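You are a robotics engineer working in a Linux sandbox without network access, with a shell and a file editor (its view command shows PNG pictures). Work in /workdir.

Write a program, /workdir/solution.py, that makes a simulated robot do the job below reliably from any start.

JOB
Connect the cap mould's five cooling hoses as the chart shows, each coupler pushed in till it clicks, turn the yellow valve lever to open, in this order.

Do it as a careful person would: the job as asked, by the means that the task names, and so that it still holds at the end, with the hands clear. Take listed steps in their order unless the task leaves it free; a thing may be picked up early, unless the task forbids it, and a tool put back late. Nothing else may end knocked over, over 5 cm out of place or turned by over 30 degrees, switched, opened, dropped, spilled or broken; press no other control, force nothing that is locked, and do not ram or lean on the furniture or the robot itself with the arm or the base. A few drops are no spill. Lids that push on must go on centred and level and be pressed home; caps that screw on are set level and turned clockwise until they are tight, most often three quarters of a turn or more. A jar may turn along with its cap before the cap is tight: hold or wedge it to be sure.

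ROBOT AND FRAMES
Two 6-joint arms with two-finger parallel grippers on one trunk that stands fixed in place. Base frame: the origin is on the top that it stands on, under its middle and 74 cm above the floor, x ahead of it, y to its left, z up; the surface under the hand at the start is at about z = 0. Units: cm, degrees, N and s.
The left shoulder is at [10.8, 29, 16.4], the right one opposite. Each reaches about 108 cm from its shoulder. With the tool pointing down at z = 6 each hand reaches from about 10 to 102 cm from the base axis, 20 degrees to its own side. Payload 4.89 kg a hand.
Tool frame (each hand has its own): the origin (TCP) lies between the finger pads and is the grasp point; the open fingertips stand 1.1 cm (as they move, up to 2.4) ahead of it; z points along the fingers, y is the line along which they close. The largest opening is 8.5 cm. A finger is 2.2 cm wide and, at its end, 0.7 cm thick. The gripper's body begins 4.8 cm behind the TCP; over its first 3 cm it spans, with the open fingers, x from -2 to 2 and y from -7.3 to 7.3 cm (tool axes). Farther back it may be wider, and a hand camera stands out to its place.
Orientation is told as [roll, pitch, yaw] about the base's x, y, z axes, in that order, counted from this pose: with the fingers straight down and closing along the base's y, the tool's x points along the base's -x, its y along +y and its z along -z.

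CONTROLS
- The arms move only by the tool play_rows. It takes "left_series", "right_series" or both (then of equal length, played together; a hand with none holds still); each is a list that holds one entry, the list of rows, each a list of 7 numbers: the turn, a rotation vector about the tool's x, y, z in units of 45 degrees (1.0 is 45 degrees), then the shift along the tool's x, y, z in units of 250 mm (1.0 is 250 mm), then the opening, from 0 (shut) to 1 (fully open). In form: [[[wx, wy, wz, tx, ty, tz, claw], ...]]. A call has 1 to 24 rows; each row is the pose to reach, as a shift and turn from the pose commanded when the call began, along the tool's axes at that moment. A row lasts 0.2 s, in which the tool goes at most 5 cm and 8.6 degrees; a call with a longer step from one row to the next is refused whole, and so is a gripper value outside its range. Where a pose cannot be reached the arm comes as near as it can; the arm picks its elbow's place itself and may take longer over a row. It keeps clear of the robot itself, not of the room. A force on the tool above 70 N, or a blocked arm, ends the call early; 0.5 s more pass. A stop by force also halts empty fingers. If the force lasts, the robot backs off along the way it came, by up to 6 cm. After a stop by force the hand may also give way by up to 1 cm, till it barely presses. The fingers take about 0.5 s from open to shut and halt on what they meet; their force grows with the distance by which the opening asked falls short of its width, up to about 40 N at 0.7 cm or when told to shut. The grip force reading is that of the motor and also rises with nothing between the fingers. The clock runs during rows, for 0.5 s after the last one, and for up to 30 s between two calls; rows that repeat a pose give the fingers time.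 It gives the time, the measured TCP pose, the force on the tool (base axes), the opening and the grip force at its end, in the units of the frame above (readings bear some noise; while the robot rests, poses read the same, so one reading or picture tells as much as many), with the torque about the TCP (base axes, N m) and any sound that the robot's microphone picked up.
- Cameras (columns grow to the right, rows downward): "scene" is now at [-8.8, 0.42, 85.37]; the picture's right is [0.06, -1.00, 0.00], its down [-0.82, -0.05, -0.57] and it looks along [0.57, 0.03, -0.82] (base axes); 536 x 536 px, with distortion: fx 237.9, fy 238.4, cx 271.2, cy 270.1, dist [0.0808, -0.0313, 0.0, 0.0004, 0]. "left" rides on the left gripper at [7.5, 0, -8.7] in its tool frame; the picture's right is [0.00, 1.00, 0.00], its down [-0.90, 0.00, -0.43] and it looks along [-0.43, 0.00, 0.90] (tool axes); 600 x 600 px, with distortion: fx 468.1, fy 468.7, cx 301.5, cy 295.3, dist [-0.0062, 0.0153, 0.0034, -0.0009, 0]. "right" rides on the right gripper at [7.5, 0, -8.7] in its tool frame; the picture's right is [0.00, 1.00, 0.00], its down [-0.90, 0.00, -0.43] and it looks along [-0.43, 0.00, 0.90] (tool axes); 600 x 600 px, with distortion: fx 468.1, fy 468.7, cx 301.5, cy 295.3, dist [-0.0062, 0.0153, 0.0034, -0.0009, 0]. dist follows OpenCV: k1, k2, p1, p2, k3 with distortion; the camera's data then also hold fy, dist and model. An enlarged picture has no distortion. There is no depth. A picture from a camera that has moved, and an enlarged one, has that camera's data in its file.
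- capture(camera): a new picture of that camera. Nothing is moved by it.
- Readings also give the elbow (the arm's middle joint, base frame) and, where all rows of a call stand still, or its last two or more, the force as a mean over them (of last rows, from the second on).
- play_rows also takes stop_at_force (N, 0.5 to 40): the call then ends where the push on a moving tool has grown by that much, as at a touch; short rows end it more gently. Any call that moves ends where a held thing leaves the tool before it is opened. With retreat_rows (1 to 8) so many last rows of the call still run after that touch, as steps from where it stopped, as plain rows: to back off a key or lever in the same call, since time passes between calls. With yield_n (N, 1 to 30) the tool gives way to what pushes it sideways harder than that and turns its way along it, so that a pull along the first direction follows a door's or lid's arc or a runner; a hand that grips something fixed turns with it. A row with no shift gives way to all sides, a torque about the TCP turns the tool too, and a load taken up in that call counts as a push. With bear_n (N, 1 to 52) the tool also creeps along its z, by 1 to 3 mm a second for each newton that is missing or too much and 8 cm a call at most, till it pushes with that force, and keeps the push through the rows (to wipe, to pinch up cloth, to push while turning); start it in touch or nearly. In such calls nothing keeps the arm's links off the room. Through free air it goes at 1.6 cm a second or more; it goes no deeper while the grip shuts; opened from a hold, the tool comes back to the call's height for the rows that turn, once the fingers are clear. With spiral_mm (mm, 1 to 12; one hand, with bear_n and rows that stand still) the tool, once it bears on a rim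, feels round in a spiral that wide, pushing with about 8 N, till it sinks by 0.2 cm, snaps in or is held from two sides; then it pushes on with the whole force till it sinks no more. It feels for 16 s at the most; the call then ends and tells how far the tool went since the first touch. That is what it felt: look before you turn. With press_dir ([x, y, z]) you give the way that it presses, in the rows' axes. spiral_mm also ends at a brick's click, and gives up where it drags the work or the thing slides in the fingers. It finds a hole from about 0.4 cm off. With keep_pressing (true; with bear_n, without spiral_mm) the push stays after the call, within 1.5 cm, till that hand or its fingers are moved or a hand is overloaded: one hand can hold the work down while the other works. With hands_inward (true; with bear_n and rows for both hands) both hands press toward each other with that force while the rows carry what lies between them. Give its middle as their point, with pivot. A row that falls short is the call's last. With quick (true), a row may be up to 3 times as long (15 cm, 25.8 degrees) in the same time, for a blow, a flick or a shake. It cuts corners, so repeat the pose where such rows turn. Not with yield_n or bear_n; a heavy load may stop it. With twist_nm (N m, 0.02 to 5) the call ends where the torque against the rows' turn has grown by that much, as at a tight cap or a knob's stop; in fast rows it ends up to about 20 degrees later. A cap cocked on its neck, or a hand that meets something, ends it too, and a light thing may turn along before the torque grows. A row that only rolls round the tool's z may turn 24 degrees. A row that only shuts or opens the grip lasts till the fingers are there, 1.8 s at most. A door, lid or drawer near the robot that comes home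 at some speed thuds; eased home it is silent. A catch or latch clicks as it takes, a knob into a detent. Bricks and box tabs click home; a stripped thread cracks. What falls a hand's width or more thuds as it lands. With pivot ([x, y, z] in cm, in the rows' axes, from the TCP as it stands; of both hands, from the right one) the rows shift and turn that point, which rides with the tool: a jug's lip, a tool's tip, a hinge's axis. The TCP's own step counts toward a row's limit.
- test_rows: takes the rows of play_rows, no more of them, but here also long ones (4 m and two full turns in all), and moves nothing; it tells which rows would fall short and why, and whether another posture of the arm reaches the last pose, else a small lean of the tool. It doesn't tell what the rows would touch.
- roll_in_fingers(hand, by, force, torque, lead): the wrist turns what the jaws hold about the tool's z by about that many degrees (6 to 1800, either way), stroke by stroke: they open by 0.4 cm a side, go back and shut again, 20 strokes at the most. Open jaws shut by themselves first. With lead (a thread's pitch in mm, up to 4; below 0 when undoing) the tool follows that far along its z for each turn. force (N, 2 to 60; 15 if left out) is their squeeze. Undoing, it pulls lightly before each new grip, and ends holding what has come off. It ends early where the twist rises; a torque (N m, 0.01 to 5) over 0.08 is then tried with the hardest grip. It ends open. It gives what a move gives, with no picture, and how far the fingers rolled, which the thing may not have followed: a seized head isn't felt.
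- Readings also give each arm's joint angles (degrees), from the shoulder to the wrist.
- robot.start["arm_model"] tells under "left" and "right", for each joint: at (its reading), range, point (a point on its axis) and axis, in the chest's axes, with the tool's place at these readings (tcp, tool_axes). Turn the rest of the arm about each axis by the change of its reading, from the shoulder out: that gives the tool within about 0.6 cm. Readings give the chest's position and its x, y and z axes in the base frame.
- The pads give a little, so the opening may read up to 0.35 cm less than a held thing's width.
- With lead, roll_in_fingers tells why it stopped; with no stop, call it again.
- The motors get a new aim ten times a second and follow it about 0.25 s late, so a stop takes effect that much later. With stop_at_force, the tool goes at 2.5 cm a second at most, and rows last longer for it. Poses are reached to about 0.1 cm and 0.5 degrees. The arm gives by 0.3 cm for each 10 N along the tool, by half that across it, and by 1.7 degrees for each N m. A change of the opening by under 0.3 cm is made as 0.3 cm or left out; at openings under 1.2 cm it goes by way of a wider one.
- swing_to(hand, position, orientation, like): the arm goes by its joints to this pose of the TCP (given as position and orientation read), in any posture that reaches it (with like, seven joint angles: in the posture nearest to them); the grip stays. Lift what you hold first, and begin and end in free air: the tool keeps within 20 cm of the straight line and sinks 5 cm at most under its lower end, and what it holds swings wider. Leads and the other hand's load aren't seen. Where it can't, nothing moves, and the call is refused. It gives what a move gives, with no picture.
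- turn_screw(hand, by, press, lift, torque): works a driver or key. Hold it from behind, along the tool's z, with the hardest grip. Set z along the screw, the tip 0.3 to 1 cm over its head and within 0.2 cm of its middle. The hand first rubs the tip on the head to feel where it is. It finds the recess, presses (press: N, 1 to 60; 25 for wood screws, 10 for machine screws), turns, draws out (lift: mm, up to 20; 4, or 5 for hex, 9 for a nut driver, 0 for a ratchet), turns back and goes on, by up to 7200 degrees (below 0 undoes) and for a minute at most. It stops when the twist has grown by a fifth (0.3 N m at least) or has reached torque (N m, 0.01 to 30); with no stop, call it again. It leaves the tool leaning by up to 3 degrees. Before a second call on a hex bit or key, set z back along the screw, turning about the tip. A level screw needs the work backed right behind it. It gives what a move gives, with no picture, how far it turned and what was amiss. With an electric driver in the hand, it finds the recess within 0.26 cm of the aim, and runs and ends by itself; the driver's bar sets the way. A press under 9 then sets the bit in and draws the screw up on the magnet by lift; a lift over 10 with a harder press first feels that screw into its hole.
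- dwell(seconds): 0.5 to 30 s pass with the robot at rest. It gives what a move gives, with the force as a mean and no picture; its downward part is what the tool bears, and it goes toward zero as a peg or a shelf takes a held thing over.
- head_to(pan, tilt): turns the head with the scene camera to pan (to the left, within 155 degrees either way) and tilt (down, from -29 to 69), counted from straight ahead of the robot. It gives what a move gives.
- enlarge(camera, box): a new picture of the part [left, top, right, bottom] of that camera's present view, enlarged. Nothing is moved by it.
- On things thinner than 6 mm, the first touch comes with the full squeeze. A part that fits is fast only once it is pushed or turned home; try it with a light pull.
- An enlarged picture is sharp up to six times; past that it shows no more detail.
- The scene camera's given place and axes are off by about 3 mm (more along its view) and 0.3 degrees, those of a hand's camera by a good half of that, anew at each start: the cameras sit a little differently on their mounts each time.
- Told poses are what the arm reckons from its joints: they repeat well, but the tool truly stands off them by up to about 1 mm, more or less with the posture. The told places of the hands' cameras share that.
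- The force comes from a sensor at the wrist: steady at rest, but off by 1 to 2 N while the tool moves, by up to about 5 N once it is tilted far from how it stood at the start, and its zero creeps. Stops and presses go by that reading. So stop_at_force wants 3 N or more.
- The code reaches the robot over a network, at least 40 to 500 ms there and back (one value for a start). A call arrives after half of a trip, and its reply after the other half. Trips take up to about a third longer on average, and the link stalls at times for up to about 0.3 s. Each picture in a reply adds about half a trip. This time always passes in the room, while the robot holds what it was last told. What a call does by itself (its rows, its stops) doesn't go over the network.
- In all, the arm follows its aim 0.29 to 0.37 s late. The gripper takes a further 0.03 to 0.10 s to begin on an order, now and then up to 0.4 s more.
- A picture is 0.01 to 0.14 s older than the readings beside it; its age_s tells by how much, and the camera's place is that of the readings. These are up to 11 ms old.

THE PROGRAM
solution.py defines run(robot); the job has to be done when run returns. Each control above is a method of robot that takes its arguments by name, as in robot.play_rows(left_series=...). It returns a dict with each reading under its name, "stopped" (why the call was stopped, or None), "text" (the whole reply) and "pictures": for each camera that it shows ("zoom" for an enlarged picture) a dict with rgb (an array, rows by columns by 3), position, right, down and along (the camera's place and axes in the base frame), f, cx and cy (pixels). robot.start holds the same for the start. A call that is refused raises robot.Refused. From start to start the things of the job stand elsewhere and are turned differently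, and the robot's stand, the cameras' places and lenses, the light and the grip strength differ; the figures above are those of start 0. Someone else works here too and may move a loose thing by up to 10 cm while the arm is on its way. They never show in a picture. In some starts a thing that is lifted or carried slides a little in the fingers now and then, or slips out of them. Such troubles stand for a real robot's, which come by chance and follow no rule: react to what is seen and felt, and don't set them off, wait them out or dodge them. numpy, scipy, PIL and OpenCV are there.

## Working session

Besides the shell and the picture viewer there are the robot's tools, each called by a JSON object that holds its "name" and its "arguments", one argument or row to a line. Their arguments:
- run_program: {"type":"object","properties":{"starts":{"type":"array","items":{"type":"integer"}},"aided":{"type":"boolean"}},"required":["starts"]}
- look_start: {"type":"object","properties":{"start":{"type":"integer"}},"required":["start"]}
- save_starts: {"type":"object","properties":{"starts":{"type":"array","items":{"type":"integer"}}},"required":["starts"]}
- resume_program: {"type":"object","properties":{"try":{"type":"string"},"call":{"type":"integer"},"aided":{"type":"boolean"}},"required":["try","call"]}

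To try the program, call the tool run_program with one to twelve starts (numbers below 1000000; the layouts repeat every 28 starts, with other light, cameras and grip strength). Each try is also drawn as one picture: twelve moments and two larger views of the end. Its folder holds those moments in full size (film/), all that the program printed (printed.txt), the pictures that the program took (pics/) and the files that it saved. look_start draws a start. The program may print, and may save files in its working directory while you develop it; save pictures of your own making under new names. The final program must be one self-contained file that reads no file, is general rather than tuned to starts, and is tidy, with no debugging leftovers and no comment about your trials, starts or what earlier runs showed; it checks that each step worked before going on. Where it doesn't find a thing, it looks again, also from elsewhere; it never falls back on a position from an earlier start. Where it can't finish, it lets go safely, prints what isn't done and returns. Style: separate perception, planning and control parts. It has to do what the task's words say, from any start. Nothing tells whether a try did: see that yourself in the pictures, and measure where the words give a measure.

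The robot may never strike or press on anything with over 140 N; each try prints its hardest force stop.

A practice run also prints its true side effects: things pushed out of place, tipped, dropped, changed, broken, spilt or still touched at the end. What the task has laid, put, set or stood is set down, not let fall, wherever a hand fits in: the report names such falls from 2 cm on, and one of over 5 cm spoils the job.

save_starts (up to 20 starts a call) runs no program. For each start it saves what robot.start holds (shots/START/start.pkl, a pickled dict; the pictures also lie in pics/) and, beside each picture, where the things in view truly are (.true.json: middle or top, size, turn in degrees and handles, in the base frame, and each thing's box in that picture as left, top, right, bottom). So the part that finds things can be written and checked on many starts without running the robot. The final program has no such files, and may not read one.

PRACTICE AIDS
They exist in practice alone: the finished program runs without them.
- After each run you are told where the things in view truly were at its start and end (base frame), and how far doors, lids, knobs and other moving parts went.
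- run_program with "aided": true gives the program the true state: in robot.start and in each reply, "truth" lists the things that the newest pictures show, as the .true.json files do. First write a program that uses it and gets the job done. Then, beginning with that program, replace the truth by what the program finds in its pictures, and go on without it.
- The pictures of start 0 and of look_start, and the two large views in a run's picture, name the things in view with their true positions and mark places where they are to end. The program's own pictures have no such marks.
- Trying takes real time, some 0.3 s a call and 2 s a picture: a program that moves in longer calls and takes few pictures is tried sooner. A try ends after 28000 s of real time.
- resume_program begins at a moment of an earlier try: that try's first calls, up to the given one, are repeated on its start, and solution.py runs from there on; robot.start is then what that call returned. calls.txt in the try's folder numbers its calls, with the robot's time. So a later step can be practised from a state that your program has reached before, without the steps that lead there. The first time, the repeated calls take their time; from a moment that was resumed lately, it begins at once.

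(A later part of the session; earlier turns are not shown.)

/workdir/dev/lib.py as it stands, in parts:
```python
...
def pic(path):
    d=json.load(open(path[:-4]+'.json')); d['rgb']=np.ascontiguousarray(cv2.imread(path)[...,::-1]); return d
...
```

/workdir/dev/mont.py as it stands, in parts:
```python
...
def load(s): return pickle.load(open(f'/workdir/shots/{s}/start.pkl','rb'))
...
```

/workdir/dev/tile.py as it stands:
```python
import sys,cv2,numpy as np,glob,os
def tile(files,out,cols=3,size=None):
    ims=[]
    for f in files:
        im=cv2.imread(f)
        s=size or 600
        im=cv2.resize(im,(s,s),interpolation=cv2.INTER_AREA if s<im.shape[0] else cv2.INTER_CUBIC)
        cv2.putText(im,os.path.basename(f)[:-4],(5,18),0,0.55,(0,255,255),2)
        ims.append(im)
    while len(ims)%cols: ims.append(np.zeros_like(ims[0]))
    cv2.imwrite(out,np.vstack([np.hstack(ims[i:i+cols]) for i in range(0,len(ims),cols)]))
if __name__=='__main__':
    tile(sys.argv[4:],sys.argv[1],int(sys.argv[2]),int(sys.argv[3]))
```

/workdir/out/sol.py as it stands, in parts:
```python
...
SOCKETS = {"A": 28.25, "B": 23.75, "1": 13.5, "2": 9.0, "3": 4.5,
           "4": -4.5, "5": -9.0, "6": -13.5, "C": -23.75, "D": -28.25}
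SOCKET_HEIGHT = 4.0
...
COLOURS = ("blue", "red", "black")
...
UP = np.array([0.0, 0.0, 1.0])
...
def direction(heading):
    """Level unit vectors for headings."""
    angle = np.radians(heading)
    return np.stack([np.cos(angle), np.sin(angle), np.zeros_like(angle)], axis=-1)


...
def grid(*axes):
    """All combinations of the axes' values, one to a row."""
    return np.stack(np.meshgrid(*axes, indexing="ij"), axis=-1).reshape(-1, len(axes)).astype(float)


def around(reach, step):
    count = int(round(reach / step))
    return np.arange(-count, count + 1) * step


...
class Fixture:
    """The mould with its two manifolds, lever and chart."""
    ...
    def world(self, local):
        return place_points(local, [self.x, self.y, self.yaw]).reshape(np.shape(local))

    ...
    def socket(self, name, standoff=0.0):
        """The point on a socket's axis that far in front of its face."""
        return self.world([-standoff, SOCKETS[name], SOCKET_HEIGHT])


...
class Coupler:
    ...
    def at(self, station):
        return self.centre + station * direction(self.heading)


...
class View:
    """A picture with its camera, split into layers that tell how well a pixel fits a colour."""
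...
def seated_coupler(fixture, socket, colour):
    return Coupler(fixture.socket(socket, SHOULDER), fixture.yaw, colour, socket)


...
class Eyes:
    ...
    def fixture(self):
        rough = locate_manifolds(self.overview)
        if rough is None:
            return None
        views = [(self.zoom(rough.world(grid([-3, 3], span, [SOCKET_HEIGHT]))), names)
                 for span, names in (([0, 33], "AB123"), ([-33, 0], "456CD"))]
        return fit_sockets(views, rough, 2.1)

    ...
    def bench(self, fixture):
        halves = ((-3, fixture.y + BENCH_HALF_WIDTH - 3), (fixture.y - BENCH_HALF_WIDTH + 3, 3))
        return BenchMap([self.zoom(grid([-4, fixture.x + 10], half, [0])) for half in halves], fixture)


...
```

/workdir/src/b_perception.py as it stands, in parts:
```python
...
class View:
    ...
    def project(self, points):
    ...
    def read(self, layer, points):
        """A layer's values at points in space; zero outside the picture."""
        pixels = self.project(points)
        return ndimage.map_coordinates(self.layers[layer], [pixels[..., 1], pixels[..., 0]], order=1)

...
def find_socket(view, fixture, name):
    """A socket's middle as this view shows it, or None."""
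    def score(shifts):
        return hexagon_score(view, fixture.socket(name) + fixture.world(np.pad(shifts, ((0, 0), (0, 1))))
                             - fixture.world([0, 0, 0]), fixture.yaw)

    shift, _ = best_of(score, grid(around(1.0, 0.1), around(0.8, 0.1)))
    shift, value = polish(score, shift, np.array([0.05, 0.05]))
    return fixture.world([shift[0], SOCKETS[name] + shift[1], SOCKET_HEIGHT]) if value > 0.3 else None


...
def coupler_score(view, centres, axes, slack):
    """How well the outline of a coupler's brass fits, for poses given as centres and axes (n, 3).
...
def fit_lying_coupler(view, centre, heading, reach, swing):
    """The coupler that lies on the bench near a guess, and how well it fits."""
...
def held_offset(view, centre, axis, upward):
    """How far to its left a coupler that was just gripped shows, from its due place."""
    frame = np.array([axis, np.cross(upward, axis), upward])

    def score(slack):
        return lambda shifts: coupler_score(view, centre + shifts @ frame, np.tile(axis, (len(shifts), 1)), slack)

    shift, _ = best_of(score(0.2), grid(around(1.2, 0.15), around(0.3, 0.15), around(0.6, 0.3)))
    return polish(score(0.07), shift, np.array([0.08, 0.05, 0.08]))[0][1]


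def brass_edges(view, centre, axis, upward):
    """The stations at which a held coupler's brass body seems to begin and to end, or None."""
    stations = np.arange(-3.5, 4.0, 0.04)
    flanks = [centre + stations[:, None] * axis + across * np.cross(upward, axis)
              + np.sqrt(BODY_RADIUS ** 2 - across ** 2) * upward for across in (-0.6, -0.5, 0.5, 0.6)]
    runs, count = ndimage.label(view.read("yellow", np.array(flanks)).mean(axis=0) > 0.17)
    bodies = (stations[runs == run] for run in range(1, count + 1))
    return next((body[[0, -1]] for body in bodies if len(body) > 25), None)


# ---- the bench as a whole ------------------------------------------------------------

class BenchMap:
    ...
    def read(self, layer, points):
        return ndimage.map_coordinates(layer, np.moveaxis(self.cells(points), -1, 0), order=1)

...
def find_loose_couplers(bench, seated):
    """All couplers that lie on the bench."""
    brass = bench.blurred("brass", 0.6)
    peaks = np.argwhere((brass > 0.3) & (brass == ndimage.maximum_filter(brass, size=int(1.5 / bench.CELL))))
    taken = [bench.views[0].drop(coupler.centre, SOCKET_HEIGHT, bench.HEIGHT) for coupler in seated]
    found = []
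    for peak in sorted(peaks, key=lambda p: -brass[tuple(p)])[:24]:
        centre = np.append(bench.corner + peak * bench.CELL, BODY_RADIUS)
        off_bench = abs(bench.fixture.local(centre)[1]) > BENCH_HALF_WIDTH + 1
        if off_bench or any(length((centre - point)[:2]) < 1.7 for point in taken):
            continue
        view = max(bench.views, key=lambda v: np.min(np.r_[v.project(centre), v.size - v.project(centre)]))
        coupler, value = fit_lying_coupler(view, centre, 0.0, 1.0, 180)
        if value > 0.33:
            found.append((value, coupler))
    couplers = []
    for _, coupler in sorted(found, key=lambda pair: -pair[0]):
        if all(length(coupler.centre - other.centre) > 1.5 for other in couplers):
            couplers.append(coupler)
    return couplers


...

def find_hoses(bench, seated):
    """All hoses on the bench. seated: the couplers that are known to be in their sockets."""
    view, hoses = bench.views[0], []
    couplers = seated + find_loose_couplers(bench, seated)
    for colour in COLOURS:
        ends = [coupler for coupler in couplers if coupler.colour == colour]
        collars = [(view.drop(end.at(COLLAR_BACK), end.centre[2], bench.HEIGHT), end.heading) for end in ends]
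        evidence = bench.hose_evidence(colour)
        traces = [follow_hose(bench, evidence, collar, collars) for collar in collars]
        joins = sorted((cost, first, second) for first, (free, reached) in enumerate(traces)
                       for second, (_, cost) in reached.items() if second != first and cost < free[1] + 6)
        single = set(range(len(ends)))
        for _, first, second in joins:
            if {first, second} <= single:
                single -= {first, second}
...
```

View /workdir/out/t.png

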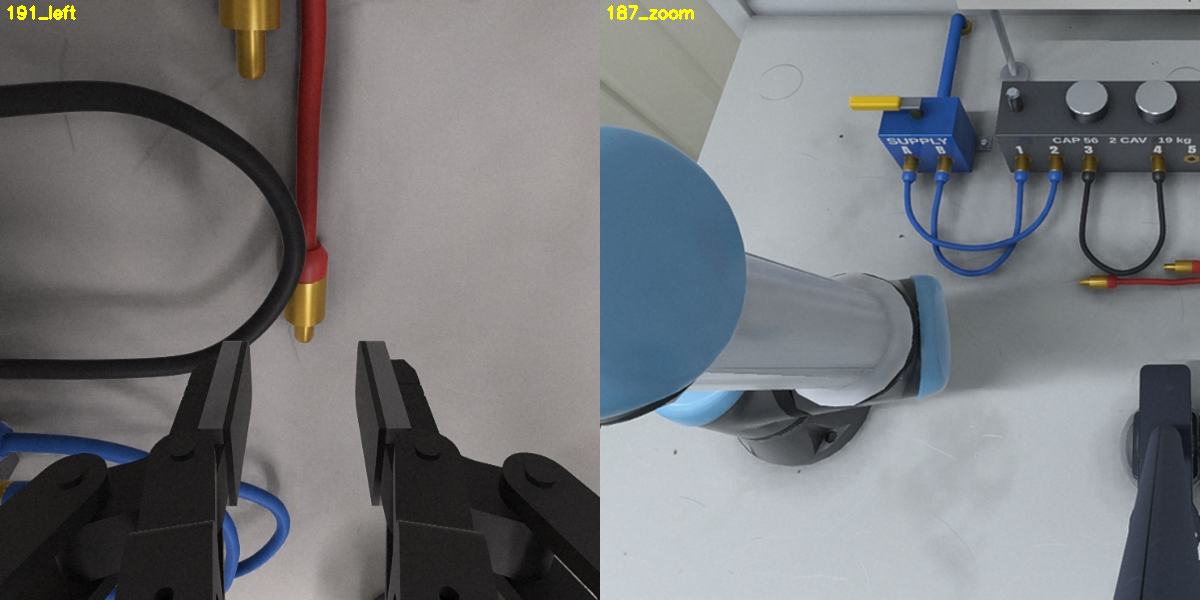

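```bash
cd /workdir; grep -h -A6 "find_socket" runs/014_start30/log.txt | cut -c1-150 | sed 's/\["[lr].*//' | head -80
```

```text
find_socket C [0.1  0.09 0.  ]
edges [-1.26  0.98]
t41.6 n3  r [ 36.99 -28.3    5.65   0.2   10.     0.  ] F[-1.1  0.3 -0.4] T[ 0.02 -0.12 -0.06] op1.77 
t45.2 n23 {'stop_at_force': 14} r [ 38.53 -28.25   5.71   0.18  10.    -0.1 ] F[-1.1  0.1 -1.5] T[ 0.03 -0.04 -0.04] op1.77 
t48.4 n12 {'stop_at_force': 30} r [ 39.27 -28.25   5.69   0.19   8.5   -0.1 ] F[-29.4  -0.8   6.4] T[-0.05  0.38 -0.09] op1.77 
t50.4 n1  r [ 39.27 -28.25   5.69   0.09   8.5   -0.1 ] F[-0.8  0.2 -0.1] T[-0.02 -0.1   0.  ] op2.97 
t53.9 n13  r [ 44.65 -35.    50.12   0.3    1.4    0.2 ] F[ 0.   0.  -0.4] T[0.01 0.01 0.  ] op2.97 
--
find_socket 6 [0.13 0.06 0.  ]
edges [-1.18  1.06]
t57.6 n3  l [ 36.9  -17.95   5.8    0.1    9.9    0.  ] F[-0.1  1.3 -0.5] T[-0.04  0.   -0.08] op1.77 
t61.2 n23 {'stop_at_force': 14} l [ 38.26 -18.04   5.78   0.08   9.8   -0.1 ] F[-1.   0.  -1.1] T[-0.05  0.   -0.1 ] op1.77 
t64.7 n14 {'stop_at_force': 30} l [ 39.04 -18.02   5.73   0.01   8.5    0.1 ] F[ 1.9  0.2 -0.4] T[-0.02  0.03 -0.06] op1.77 
t66.0 n1  l [ 38.95 -18.03   5.75   0.01   8.5    0.1 ] F[-0.2 -0.1 -0.3] T[ 0.03 -0.02 -0.01] op2.97 
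t70.8 n20  l [44.91 34.95 50.07 -0.2  -0.1   0.  ] F[ 0.2 -0.6  0.1] T[ 0.08  0.04 -0.01] op2.97 
--
find_socket B [0.31 0.07 0.  ]
edges [-1.02  0.94]
t125.7 n3  l [36.95 19.22  5.68  0.08 10.2  -0.1 ] F[-0.2 -0.1 -0.4] T[-0.04  0.05  0.05] op1.80 
t129.3 n23 {'stop_at_force': 14} l [38.41 19.19  5.73  0.2  10.    0.  ] F[-1.5  0.1 -1. ] T[-0.05  0.08  0.05] op1.80 
t132.7 n13 {'stop_at_force': 30} l [39.3  19.24  5.62  0.01  8.6   0.1 ] F[-27.6   0.7   3.5] T[0.01 0.53 0.01] op1.77 
t134.7 n1  l [39.3  19.23  5.62  0.01  8.5   0.1 ] F[0.2 0.4 0. ] T[-0.02  0.06 -0.02] op2.97 
t138.2 n13  l [44.44 35.23 50.17  0.09  2.   -0.4 ] F[ 0.  -0.1 -0.6] T[ 0.01  0.01 -0.02] op2.97 
--
find_socket 1 [0.26 0.07 0.  ]
edges [-1.1   0.98]
t142.1 n3  r [36.97  8.94  5.74  0.48  9.9  -0.1 ] F[-0.5 -0.1 -1. ] T[-0.1  -0.08  0.01] op1.77 
t145.8 n23 {'stop_at_force': 14} r [38.48  8.97  5.76  0.67  9.8  -0.2 ] F[-1.1  0.9 -0.4] T[-0.08 -0.03  0.05] op1.77 
t149.2 n13 {'stop_at_force': 30} r [39.13  9.    5.73  0.39  8.5  -0.1 ] F[-30.3  -1.7   1.7] T[-0.14  0.45 -0.11] op1.77 
t152.2 n11 {'stop_at_force': 25} r [36.18  8.93  5.77  0.32 10.1   0.1 ] F[-0.1  0.1 -1.1] T[-0.09 -0.03  0.02] op1.77 
t156.4 n17  r [ 23.65  -2.39  10.3  -69.73  10.    -0.2 ] F[ 0.4  0.7 -0.8] T[-0.07  0.05 -0.06] op1.77 
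--
find_socket A [0.3  0.05 0.  ]
edges [-1.02  0.82]
t220.5 n4  l [36.96 23.85  5.74  0.02  9.9   0.1 ] F[-0.1  0.7 -0.6] T[-0.13  0.04  0.04] op1.80 
t223.8 n23 {'stop_at_force': 14} l [38.33 23.73  5.78 -0.32  9.5  -0.1 ] F[ 0.1 -2.6 -0.9] T[-0.13  0.04 -0.07] op1.77 
t227.0 n14 {'stop_at_force': 30} l [38.94 23.77  5.69 -0.26  9.1  -0.39] F[-0.8 -4.1 -0.8] T[-0.14  0.17 -0.07] op1.77 
t229.2 n1  l [38.94 23.76  5.69 -0.16  9.   -0.4 ] F[-0.1  0.8 -0.2] T[-0.07  0.02 -0.02] op2.97 
t232.6 n13  l [44.36 34.87 50.2   0.    0.7   0.4 ] F[-0.5 -0.4 -0.4] T[ 0.08 -0.05  0.01] op2.97 
--
find_socket 2 [0.27 0.11 0.  ]
edges [-1.14  0.94]
t235.8 n3  r [36.97  4.49  5.68  0.3  10.2   0.  ] F[-0.5  0.1 -0.7] T[ 0.04 -0.08 -0.05] op1.80 
t239.5 n23 {'stop_at_force': 14} r [38.49  4.48  5.76  0.3   9.7   0.  ] F[-0.9  1.6 -0.1] T[-0.04 -0.11 -0.03] op1.80 
t242.7 n13 {'stop_at_force': 30} r [39.1   4.5   5.72  0.37  8.7  -0.2 ] F[-0.4  1.   0. ] T[-0.01 -0.03 -0.03] op1.77 
t243.9 n1  r [39.    4.5   5.72  0.37  8.7  -0.2 ] F[-0.5  0.6 -0.2] T[-0.06 -0.07  0.  ] op2.97 
t248.2 n17  r [ 44.98 -34.97  50.01   0.    -0.     0.  ] F[-0.8  0.1 -0.2] T[ 0.02 -0.12  0.  ] op2.97 
--
find_socket 3 [0.24 0.01 0.  ]
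edges [-1.06  1.14]
t302.3 n3  l [36.97 -0.04  5.73  0.03  9.9   0.2 ] F[ 0.  -0.1 -0.9] T[-0.02  0.04  0.05] op1.80 
t305.9 n23 {'stop_at_force': 14} l [38.31 -0.05  5.78  0.03  9.8   0.2 ] F[-0.5 -0.6 -1.2] T[-0.08  0.09  0.  ] op1.80 
t309.5 n14 {'stop_at_force': 30} l [39.28 -0.04  5.65 -0.14  8.4   0.4 ] F[-27.1   1.2   1.3] T[0.   0.52 0.05] op1.80 
t311.5 n1  l [39.28 -0.04  5.65 -0.14  8.3   0.4 ] F[-0.3  0.4  0.1] T[-0.02 -0.01  0.  ] op3.03 
t315.6 n16  l [44.33 35.25 50.07  0.09  1.8  -0.2 ] F[ 0.3 -0.2  0.2] T[0.03 0.06 0.  ] op3.03 
--
find_socket 4 [0.15 0.08 0.  ]
edges [-1.3   0.94]
t319.5 n3  r [36.94 -9.01  5.73  0.4  10.1   0.  ] F[-0.6  0.  -1.1] T[-0.11 -0.1   0.02] op1.80 
t323.4 n23 {'stop_at_force': 14} r [38.56 -9.    5.66  0.48  9.6  -0.1 ] F[-1.7 -0.1 -3.5] T[-0.08  0.    0.05] op1.77 
t326.6 n12 {'stop_at_force': 30} r [39.23 -9.01  5.72  0.17  8.6  -0.2 ] F[-29.6  -0.4   1.9] T[-0.01  0.49  0.  ] op1.77 
t328.6 n1  r [39.23 -9.01  5.72  0.17  8.5  -0.2 ] F[-0.5  0.5 -0.6] T[-0.04 -0.06  0.02] op2.97 
t332.4 n15  r [ 44.68 -35.11  50.02   0.1    1.4    0.2 ] F[-0.3  0.5 -0.6] T[-0.05 -0.04  0.01] op2.97 
--
find_socket D [0.06 0.08 0.  ]
edges [-1.18  1.1 ]
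t389.6 n3  r [ 36.93 -32.79   5.74   0.27   9.9   -0.2 ] F[-0.7  1.4 -0.9] T[-0.11 -0.09 -0.07] op1.80 
t393.4 n23 {'stop_at_force': 14} r [ 38.53 -32.75   5.69   0.17   9.5   -0.2 ] F[-2.   1.2 -1.5] T[-0.05  0.03 -0.04] op1.80 
t396.6 n12 {'stop_at_force': 30} r [ 39.38 -32.74   5.62   0.16   8.3   -0.3 ] F[-26.7  -1.    2.2] T[-0.01  0.28 -0.04] op1.80 
t398.6 n1  r [ 39.38 -32.75   5.62   0.17   8.2   -0.2 ] F[-0.6  0.7 -0.7] T[-0.07 -0.09  0.  ] op3.03 
t401.9 n12  r [ 44.5  -35.04  50.22   0.1    1.4    0.  ] F[-0.6  0.2 -0.2] T[-0.01 -0.08  0.01] op3.03 
--
find_socket 5 [0.17 0.06 0.  ]
edges [-1.1  1.1]
t405.1 n3  l [ 37.   -13.49   5.73   0.27   9.9   -0.2 ] F[ 0.1  0.1 -0.4] T[-0.06  0.02  0.05] op1.80 
t408.6 n23 {'stop_at_force': 14} l [ 38.32 -13.53   5.76   0.18   9.8   -0.1 ] F[-1.3 -0.3 -0.2] T[-0.06 -0.03  0.04] op1.80 
t412.1 n14 {'stop_at_force': 30} l [ 39.18 -13.54   5.69  -0.07   8.6    0.2 ] F[-28.5   2.2   0.3] T[-0.03  0.55  0.05] op1.80 
t414.2 n1  l [ 39.18 -13.54   5.69   0.03   8.5    0.2 ] F[ 0.   0.  -0.2] T[0.   0.03 0.  ] op2.97 
t418.8 n19  l [44.6  35.17 50.09  0.2   1.6  -0.1 ] F[ 0.1 -0.6  0.1] T[0.09 0.02 0.01] op2.97 
--
```

```bash
cd /workdir; mkdir -p bak; cp -r src bak/src_014; python3 - <<'E'
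import re
def sub(path, old, new, count=1):
    s=open(path).read(); assert s.count(old)>=1, (path, old[:60]); assert count!=1 or s.count(old)==1, ('many',old[:60]); open(path,'w').write(s.replace(old,new))
P='src/b_perception.py'
sub(P,'''    return fixture.world([shift[0], SOCKETS[name] + shift[1], SOCKET_HEIGHT]) if value > 0.3 else None
''','''    return fixture.world([0.0, SOCKETS[name] + shift[1], SOCKET_HEIGHT]) if value > 0.3 else None
''')
sub(P,'''    """A socket's middle as this view shows it, or None."""''','''    """A socket's middle on the fixture's face, as far across as this view shows it; or None."""''')
sub(P,'around(0.3, 0.15), around(0.6, 0.3)','around(0.45, 0.15), around(0.6, 0.3)')
s=open(P).read()
a=s.index('def brass_edges'); b=s.index('# ---- the bench as a whole')
s=s[:a]+'''def shows_seated(views, coupler):
    """Whether a coupler still shows in its socket."""
    view = best_view(views, coupler.centre)
    trials = coupler.centre + grid(around(0.3, 0.15), around(0.3, 0.15), [0])
    return coupler_score(view, trials, np.tile(direction(coupler.heading), (len(trials), 1)), 0.25).max() > 0.25


def best_view(views, point):
    """The view that shows a point farthest from its border."""
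    return max(views, key=lambda view: np.min(np.r_[view.project(point), view.size - view.project(point)]))


'''+s[b:]
open(P,'w').write(s)
sub(P,'''        view = max(bench.views, key=lambda v: np.min(np.r_[v.project(centre), v.size - v.project(centre)]))
        coupler, value = fit_lying_coupler(view, centre, 0.0, 1.0, 180)
''','''        coupler, value = fit_lying_coupler(best_view(bench.views, centre), centre, 0.0, 1.0, 180)
''')
sub(P,'''def find_hoses(bench, seated):
    """All hoses on the bench. seated: the couplers that are known to be in their sockets."""
    view, hoses = bench.views[0], []
    couplers = seated + find_loose_couplers(bench, seated)
    for colour in COLOURS:
        ends = [coupler for coupler in couplers if coupler.colour == colour]
''','''def coupler_pools(couplers, links):
    """Groups of couplers that may share a hose, with their colour: each made link, then the rest."""
    pairs = [(colour, [end for end in couplers if end.socket in names]) for colour, *names in links]
    pools = [(colour, pair) for colour, pair in pairs if len(pair) == 2]
    linked = {end.socket for _, pair in pools for end in pair}
    return pools + [(colour, [end for end in couplers if end.colour == colour and end.socket not in linked])
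                    for colour in COLOURS]


def find_hoses(bench, seated, links):
    """All hoses on the bench. seated: the couplers that are known to be in their sockets."""
    view, hoses = bench.views[0], []
    for colour, ends in coupler_pools(seated + find_loose_couplers(bench, seated), links):
''')
E
cat dev/t_survey.py; cat > dev/t_seated.py <<'E'
from lib import *
import re,os
rows=[]
for run in sorted(glob.glob('/workdir/runs/01[34]_start*')):
    log=open(run+'/log.txt').read()
    parts=log.split('SURVEY ')[1:]
    zs=sorted(glob.glob(run+'/pics/*_zoom.png')); n=[int(os.path.basename(z)[:3]) for z in zs]
    prs=[(zs[i],zs[i+1]) for i in range(len(zs)-1) if n[i+1]==n[i]+1]
    # last len(parts) bench pairs: pick by picture geometry
    out=[]
    for a,b in prs:
        A,B=pic(a),pic(b)
        if A['f']<700 and B['f']<700 and A['along'][1]>B['along'][1] : out.append((A,B))
    fs=[Fixture(*map(float,re.findall(r'float64\(([-\d.e]+)\)',p.splitlines()[0]))) for p in parts]
    seen=re.findall(r'fit_sockets Fixture\(x=np.float64\(([-\d.e]+)\), y=np.float64\(([-\d.e]+)\)',log)
    print(run,len(parts),len(out),len(prs),[round(pic(a)['f']) for a,b in prs][:5])
E
cd dev; python3 t_seated.py
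```

```text
from lib import *
ims=[]
for s in (2,8,11,14,18,21):
    D=f'/workdir/runs/011_start{s}/pics/'; z=sorted(glob.glob(D+'*zoom.png')); t=time.time()
    full=View(pic(sorted(glob.glob(D+'*scene.png'))[-1])); P=[pic(f) for f in z]; V=[View(p) for p in P]
    f0=locate_manifolds(full); f=fit_sockets([(V[0],'AB12'),(V[1],'56CD')],f0,2.0); t1=time.time()
    th,lev=layout(s); print(s,f0,np.round([f.x-lev[0]+3,f.y-lev[1]+26,f.yaw],2),read_chart(V[2],f),lever_angle(V[0],f))
    b=BenchMap(V[:2],f); t2=time.time(); H=find_hoses(b,[]); t3=time.time()
    tc=[(p,y,h['col']) for h in th for p,y,_ in h['cp']]
    print('  t',np.round([t1-t,t2-t1,t3-t2],1),[(lambda q:(*np.round((e.centre-q[0])[:2],1).tolist(),round((e.heading-q[1])%180-90)))(min(tc,key=lambda q:length(q[0]-e.centre))) for h in H for e in h.ends])
    ims.append(draw_bench(b,H,P,0.9))
mosaic(ims,2)
/workdir/runs/013_start13 10 0 11 [695, 732, 732, 732, 732]
/workdir/runs/013_start22 11 0 13 [656, 733, 733, 733, 733]
/workdir/runs/013_start3 11 0 13 [658, 732, 732, 732, 732]
/workdir/runs/013_start45 9 0 10 [692, 616, 616, 616, 616]
/workdir/runs/013_start49 11 0 12 [696, 618, 618, 618, 618]
/workdir/runs/013_start6 0 0 0 []
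/workdir/runs/014_start14 20 0 22 [1449, 1463, 619, 619, 619]
/workdir/runs/014_start30 11 0 14 [1529, 1512, 734, 734, 734]
/workdir/runs/014_start32 11 0 14 [1527, 1494, 730, 730, 730]
/workdir/runs/014_start36 18 0 20 [1539, 1523, 805, 805, 805]
/workdir/runs/014_start37 10 0 11 [1519, 1519, 667, 667, 667]
/workdir/runs/014_start39 11 0 14 [1514, 1480, 803, 803, 803]
/workdir/runs/014_start46 12 0 15 [1568, 1540, 807, 807, 807]
/workdir/runs/014_start48 10 0 13 [1513, 1495, 731, 731, 731]
/workdir/runs/014_start52 10 0 13 [1559, 1529, 804, 804, 804]
/workdir/runs/014_start53 9 0 12 [1569, 1534, 732, 732, 732]
/workdir/runs/014_start54 10 0 13 [1549, 1524, 805, 805, 805]
/workdir/runs/014_start6 17 5 20 [1471, 1471, 672, 672, 672]
```

```bash
cd /workdir/dev; cat > t_seated.py <<'E'
from lib import *
import re,os
def surveys(run):
    """(fixture, seated names, [pictures], shift) for each survey of a run"""
    log=open(run+'/log.txt').read(); parts=log.split('SURVEY ')[1:]
    zs=sorted(glob.glob(run+'/pics/*_zoom.png')); n=[int(os.path.basename(z)[:3]) for z in zs]
    prs=[(zs[i],zs[i+1]) for i in range(len(zs)-1) if n[i+1]==n[i]+1 and json.load(open(zs[i][:-4]+'.json'))['f']<1000 and json.load(open(zs[i+1][:-4]+'.json'))['f']<1000]
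    seen=[np.array(list(map(float,m))) for m in re.findall(r'fit_sockets Fixture\(x=np.float64\(([-\d.e]+)\), y=np.float64\(([-\d.e]+)\)',log)]
    for p,pr in zip(parts,prs):
        f=Fixture(*map(float,re.findall(r'float64\(([-\d.e]+)\)',p.splitlines()[0])))
        names={}
        for l in p.splitlines()[1:]:
            if not l.startswith('   '): break
            for nme in re.findall(r"'([A-D1-6])'",l): names[nme]=l.split()[0]
        yield f,names,pr,np.array([f.x-seen[-2][0],f.y-seen[-2][1],0])
if __name__=='__main__':
  yes,no=[],[]
  for run in sorted(glob.glob('/workdir/runs/014_start*')):
    for f,names,pr,shift in list(surveys(run))[::2]:
        V=[View(pic(p),shift) for p in pr]
        for n in SOCKETS:
            c=seated_coupler(f,n,'red'); v=best_view(V,c.centre); tr=c.centre+grid(around(.3,.15),around(.3,.15),[0])
            s=coupler_score(v,tr,np.tile(direction(c.heading),(len(tr),1)),0.25).max()
            b=v.read('brass',np.array([c.at(st)+0.6*UP for st in (-1.0,-0.7,-0.4)])).mean()
            (yes if n in names else no).append((s,b))
  for k,a in (('seated',yes),('empty',no)): print(k,len(a),np.percentile(a,[0,2,50,98,100],axis=0).T.round(2))
E
python3 t_seated.py
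```

```text
seated 335 [[0.28 0.29 0.58 0.71 0.72]
 [0.   0.39 0.64 0.99 1.  ]]
empty 425 [[0.   0.02 0.22 0.29 0.67]
 [0.   0.   0.   0.   0.74]]
```

```bash
cd /workdir/dev; cat > t_seated2.py <<'E'
from t_seated import *
for run in sorted(glob.glob('/workdir/runs/01[34]_start*')):
  try:
    for k,(f,names,pr,shift) in enumerate(surveys(run)):
        V=[View(pic(p),shift) for p in pr]
        for n in SOCKETS:
            c=seated_coupler(f,n,'red'); v=best_view(V,c.centre)
            b=v.read('brass',np.array([c.at(st)+0.6*UP for st in (-1.0,-0.7,-0.4)])).mean()
            b2=v.read('brass',np.array([c.at(st)+0.6*UP for st in (-1.0,-0.6,-0.2,0.2)])).max()
            if (n in names and b<0.42) or (n not in names and b2>0.05): print(run[-12:],k,n,n in names,round(b,2),round(b2,2),pr[0][-12:])
  except Exception as e: print(run,e)
E
python3 t_seated2.py | awk '{k=$1" "$3; if(c[k]++<2) print}' | head -50
```

```text
/013_start13 0 1 False 0.0 0.37 004_zoom.png
/013_start13 0 2 False 0.0 0.37 004_zoom.png
/013_start13 0 3 False 0.0 0.37 004_zoom.png
/013_start13 0 4 False 0.0 0.38 004_zoom.png
/013_start13 0 5 False 0.0 0.36 004_zoom.png
/013_start13 0 6 False 0.0 0.38 004_zoom.png
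/013_start13 0 C False 0.0 0.45 004_zoom.png
/013_start13 0 D False 0.0 0.48 004_zoom.png
/013_start13 1 1 False 0.0 0.44 014_zoom.png
/013_start13 1 2 False 0.0 0.43 014_zoom.png
/013_start13 1 3 False 0.0 0.45 014_zoom.png
/013_start13 1 4 False 0.0 0.41 014_zoom.png
/013_start13 1 5 False 0.0 0.39 014_zoom.png
/013_start13 1 6 False 0.0 0.38 014_zoom.png
/013_start13 1 C False 0.0 0.51 014_zoom.png
/013_start13 1 D False 0.0 0.51 014_zoom.png
/013_start13 2 B True 0.0 0.01 032_zoom.png
/013_start22 0 1 False 0.0 0.21 004_zoom.png
/013_start22 0 2 False 0.0 0.26 004_zoom.png
/013_start22 0 3 False 0.0 0.28 004_zoom.png
/013_start22 0 4 False 0.0 0.24 004_zoom.png
/013_start22 0 5 False 0.0 0.21 004_zoom.png
/013_start22 0 6 False 0.0 0.22 004_zoom.png
/013_start22 0 C False 0.0 0.34 004_zoom.png
/013_start22 0 D False 0.0 0.34 004_zoom.png
/013_start22 1 1 False 0.0 0.25 014_zoom.png
/013_start22 1 2 False 0.0 0.28 014_zoom.png
/013_start22 1 3 False 0.0 0.35 014_zoom.png
/013_start22 1 4 False 0.0 0.25 014_zoom.png
/013_start22 1 5 False 0.0 0.21 014_zoom.png
/013_start22 1 6 False 0.0 0.22 014_zoom.png
/013_start22 1 C False 0.0 0.33 014_zoom.png
/013_start22 1 D False 0.0 0.31 014_zoom.png
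/013_start22 3 B True 0.0 0.0 047_zoom.png
/013_start22 10 A True 0.0 0.0 224_zoom.png
s/013_start3 0 1 False 0.0 0.19 004_zoom.png
s/013_start3 0 2 False 0.0 0.26 004_zoom.png
s/013_start3 0 3 False 0.0 0.3 004_zoom.png
s/013_start3 0 4 False 0.0 0.25 004_zoom.png
s/013_start3 0 5 False 0.0 0.22 004_zoom.png
s/013_start3 0 6 False 0.0 0.14 004_zoom.png
s/013_start3 0 C False 0.0 0.2 004_zoom.png
s/013_start3 0 D False 0.0 0.28 004_zoom.png
s/013_start3 1 1 False 0.0 0.28 014_zoom.png
s/013_start3 1 2 False 0.0 0.3 014_zoom.png
s/013_start3 1 3 False 0.0 0.29 014_zoom.png
s/013_start3 1 4 False 0.0 0.28 014_zoom.png
s/013_start3 1 5 False 0.0 0.16 014_zoom.png
s/013_start3 1 6 False 0.0 0.15 014_zoom.png
s/013_start3 1 C False 0.0 0.18 014_zoom.pngException ignored on flushing sys.stdout:
BrokenPipeError: [Errno 32] Broken pipe
```

```bash
cd /workdir/dev; sed -i 's/or (n not in names and b2>0.05)/or (n not in names and b>0.1)/; s/01\[34\]_start/014_start/; s/b<0.42/b<0.33/' t_seated2.py; python3 t_seated2.py | head -30
```

```text
/014_start14 16 C True 0.0 0.43 292_zoom.png
/014_start14 17 C True 0.0 0.42 296_zoom.png
/014_start14 18 C True 0.0 0.28 300_zoom.png
/014_start14 19 C True 0.0 0.4 304_zoom.png
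/014_start37 1 B False 0.62 1.0 068_zoom.png
/014_start37 1 1 False 0.76 1.0 068_zoom.png
/014_start37 3 6 False 0.71 1.0 117_zoom.png
/014_start37 3 C False 0.71 1.0 117_zoom.png
/014_start37 4 A False 0.64 1.0 164_zoom.png
/014_start37 4 2 False 0.68 1.0 164_zoom.png
/014_start37 5 A False 0.63 1.0 179_zoom.png
/014_start37 5 2 False 0.68 1.0 179_zoom.png
/014_start37 6 5 False 0.74 1.0 209_zoom.png
/014_start37 6 D False 0.62 1.0 209_zoom.png
/014_start37 7 3 False 0.93 1.0 238_zoom.png
/014_start37 7 4 False 0.87 1.0 238_zoom.png
/014_start37 7 5 False 0.74 1.0 238_zoom.png
/014_start37 7 D False 0.63 1.0 238_zoom.png
```

```bash
cd /workdir; sed -n 332,338p runs/014_start14/log.txt | cut -c1-250; python3 dev/tile.py out/t.png 2 600 runs/014_start14/pics/285_zoom.png runs/014_start14/pics/293_zoom.png; ls runs/014_start14/pics | tail -24 | tr '\n' ' '
```

```text
PLAN rake red [] {'right': array([ 18.86, -14.24,   2.8 ,  -6.56,  12.  ,   0.  ])}
t633.1 n12  r [ 29.7  -15.4    9.87  -6.58  12.     0.1 ] F[ 0.3 -0.1 -0.2] T[0.06 0.   0.  ] op0.00 ["right joints allow a turn about the tool's z of: [130.0, -210.0]"]
t637.5 n16 {'stop_at_force': 9.0} r [ 29.83 -15.53   2.77  -6.58  12.     0.1 ] F[-0.6  0.1 -0.1] T[ 0.03 -0.13  0.  ] op0.00 ["right joints allow a turn about the tool's z of: [130.0, -210.0]"]
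t642.8 n24 {'stop_at_force': 15} r [ 21.17 -14.51   2.85  -6.36  12.4    0.2 ] F[0.9 0.3 0. ] T[ 0.06 -0.08 -0.01] op0.00 ["right joints allow a turn about the tool's z of: [120.0, -220.0]", "stopped in row 21 (right hand): the force on the tool chan
t647.4 n17  r [ 45.29 -34.85  49.85  -0.2   -0.4   -0.4 ] F[ 0.5 -0.6 -0.2] T[ 0.09  0.04 -0.01] op0.00 ["right joints allow a turn about the tool's z of: [180.0, -160.0]", 'heard: pop']
t649.1 n1  r [ 45.3  -34.84  49.85  -0.2   -0.4   -0.5 ] F[ 0.4 -0.5 -0.2] T[ 0.08  0.03 -0.01] op3.00 ["right joints allow a turn about the tool's z of: [180.0, -160.0]"]
SURVEY Fixture(x=np.float64(36.108402867286536), y=np.float64(5.500384853546675), yaw=np.float64(0.07628469098599565)) 
284_zoom.json 284_zoom.png 292_zoom.json 292_zoom.png 293_zoom.json 293_zoom.png 295_scene.json 295_scene.png 296_zoom.json 296_zoom.png 297_zoom.json 297_zoom.png 299_scene.json 299_scene.png 300_zoom.json 300_zoom.png 301_zoom.json 301_zoom.png 303_scene.json 303_scene.png 304_zoom.json 304_zoom.png 305_zoom.json 305_zoom.png [ WARN:0@0.005] global loadsave.cpp:275 findDecoder imread_('runs/014_start14/pics/285_zoom.png'): can't open/read file: check file path/integrity
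Traceback (most recent call last):
  File "/workdir/dev/tile.py", line 13, in <module>
    tile(sys.argv[4:],sys.argv[1],int(sys.argv[2]),int(sys.argv[3]))
    ~~~~^^^^^^^^^^^^^^^^^^^^^^^^^^^^^^^^^^^^^^^^^^^^^^^^^^^^^^^^^^^^
  File "/workdir/dev/tile.py", line 7, in tile
    im=cv2.resize(im,(s,s),interpolation=cv2.INTER_AREA if s<im.shape[0] else cv2.INTER_CUBIC)
                                                             ^^^^^^^^
AttributeError: 'NoneType' object has no attribute 'shape'
```

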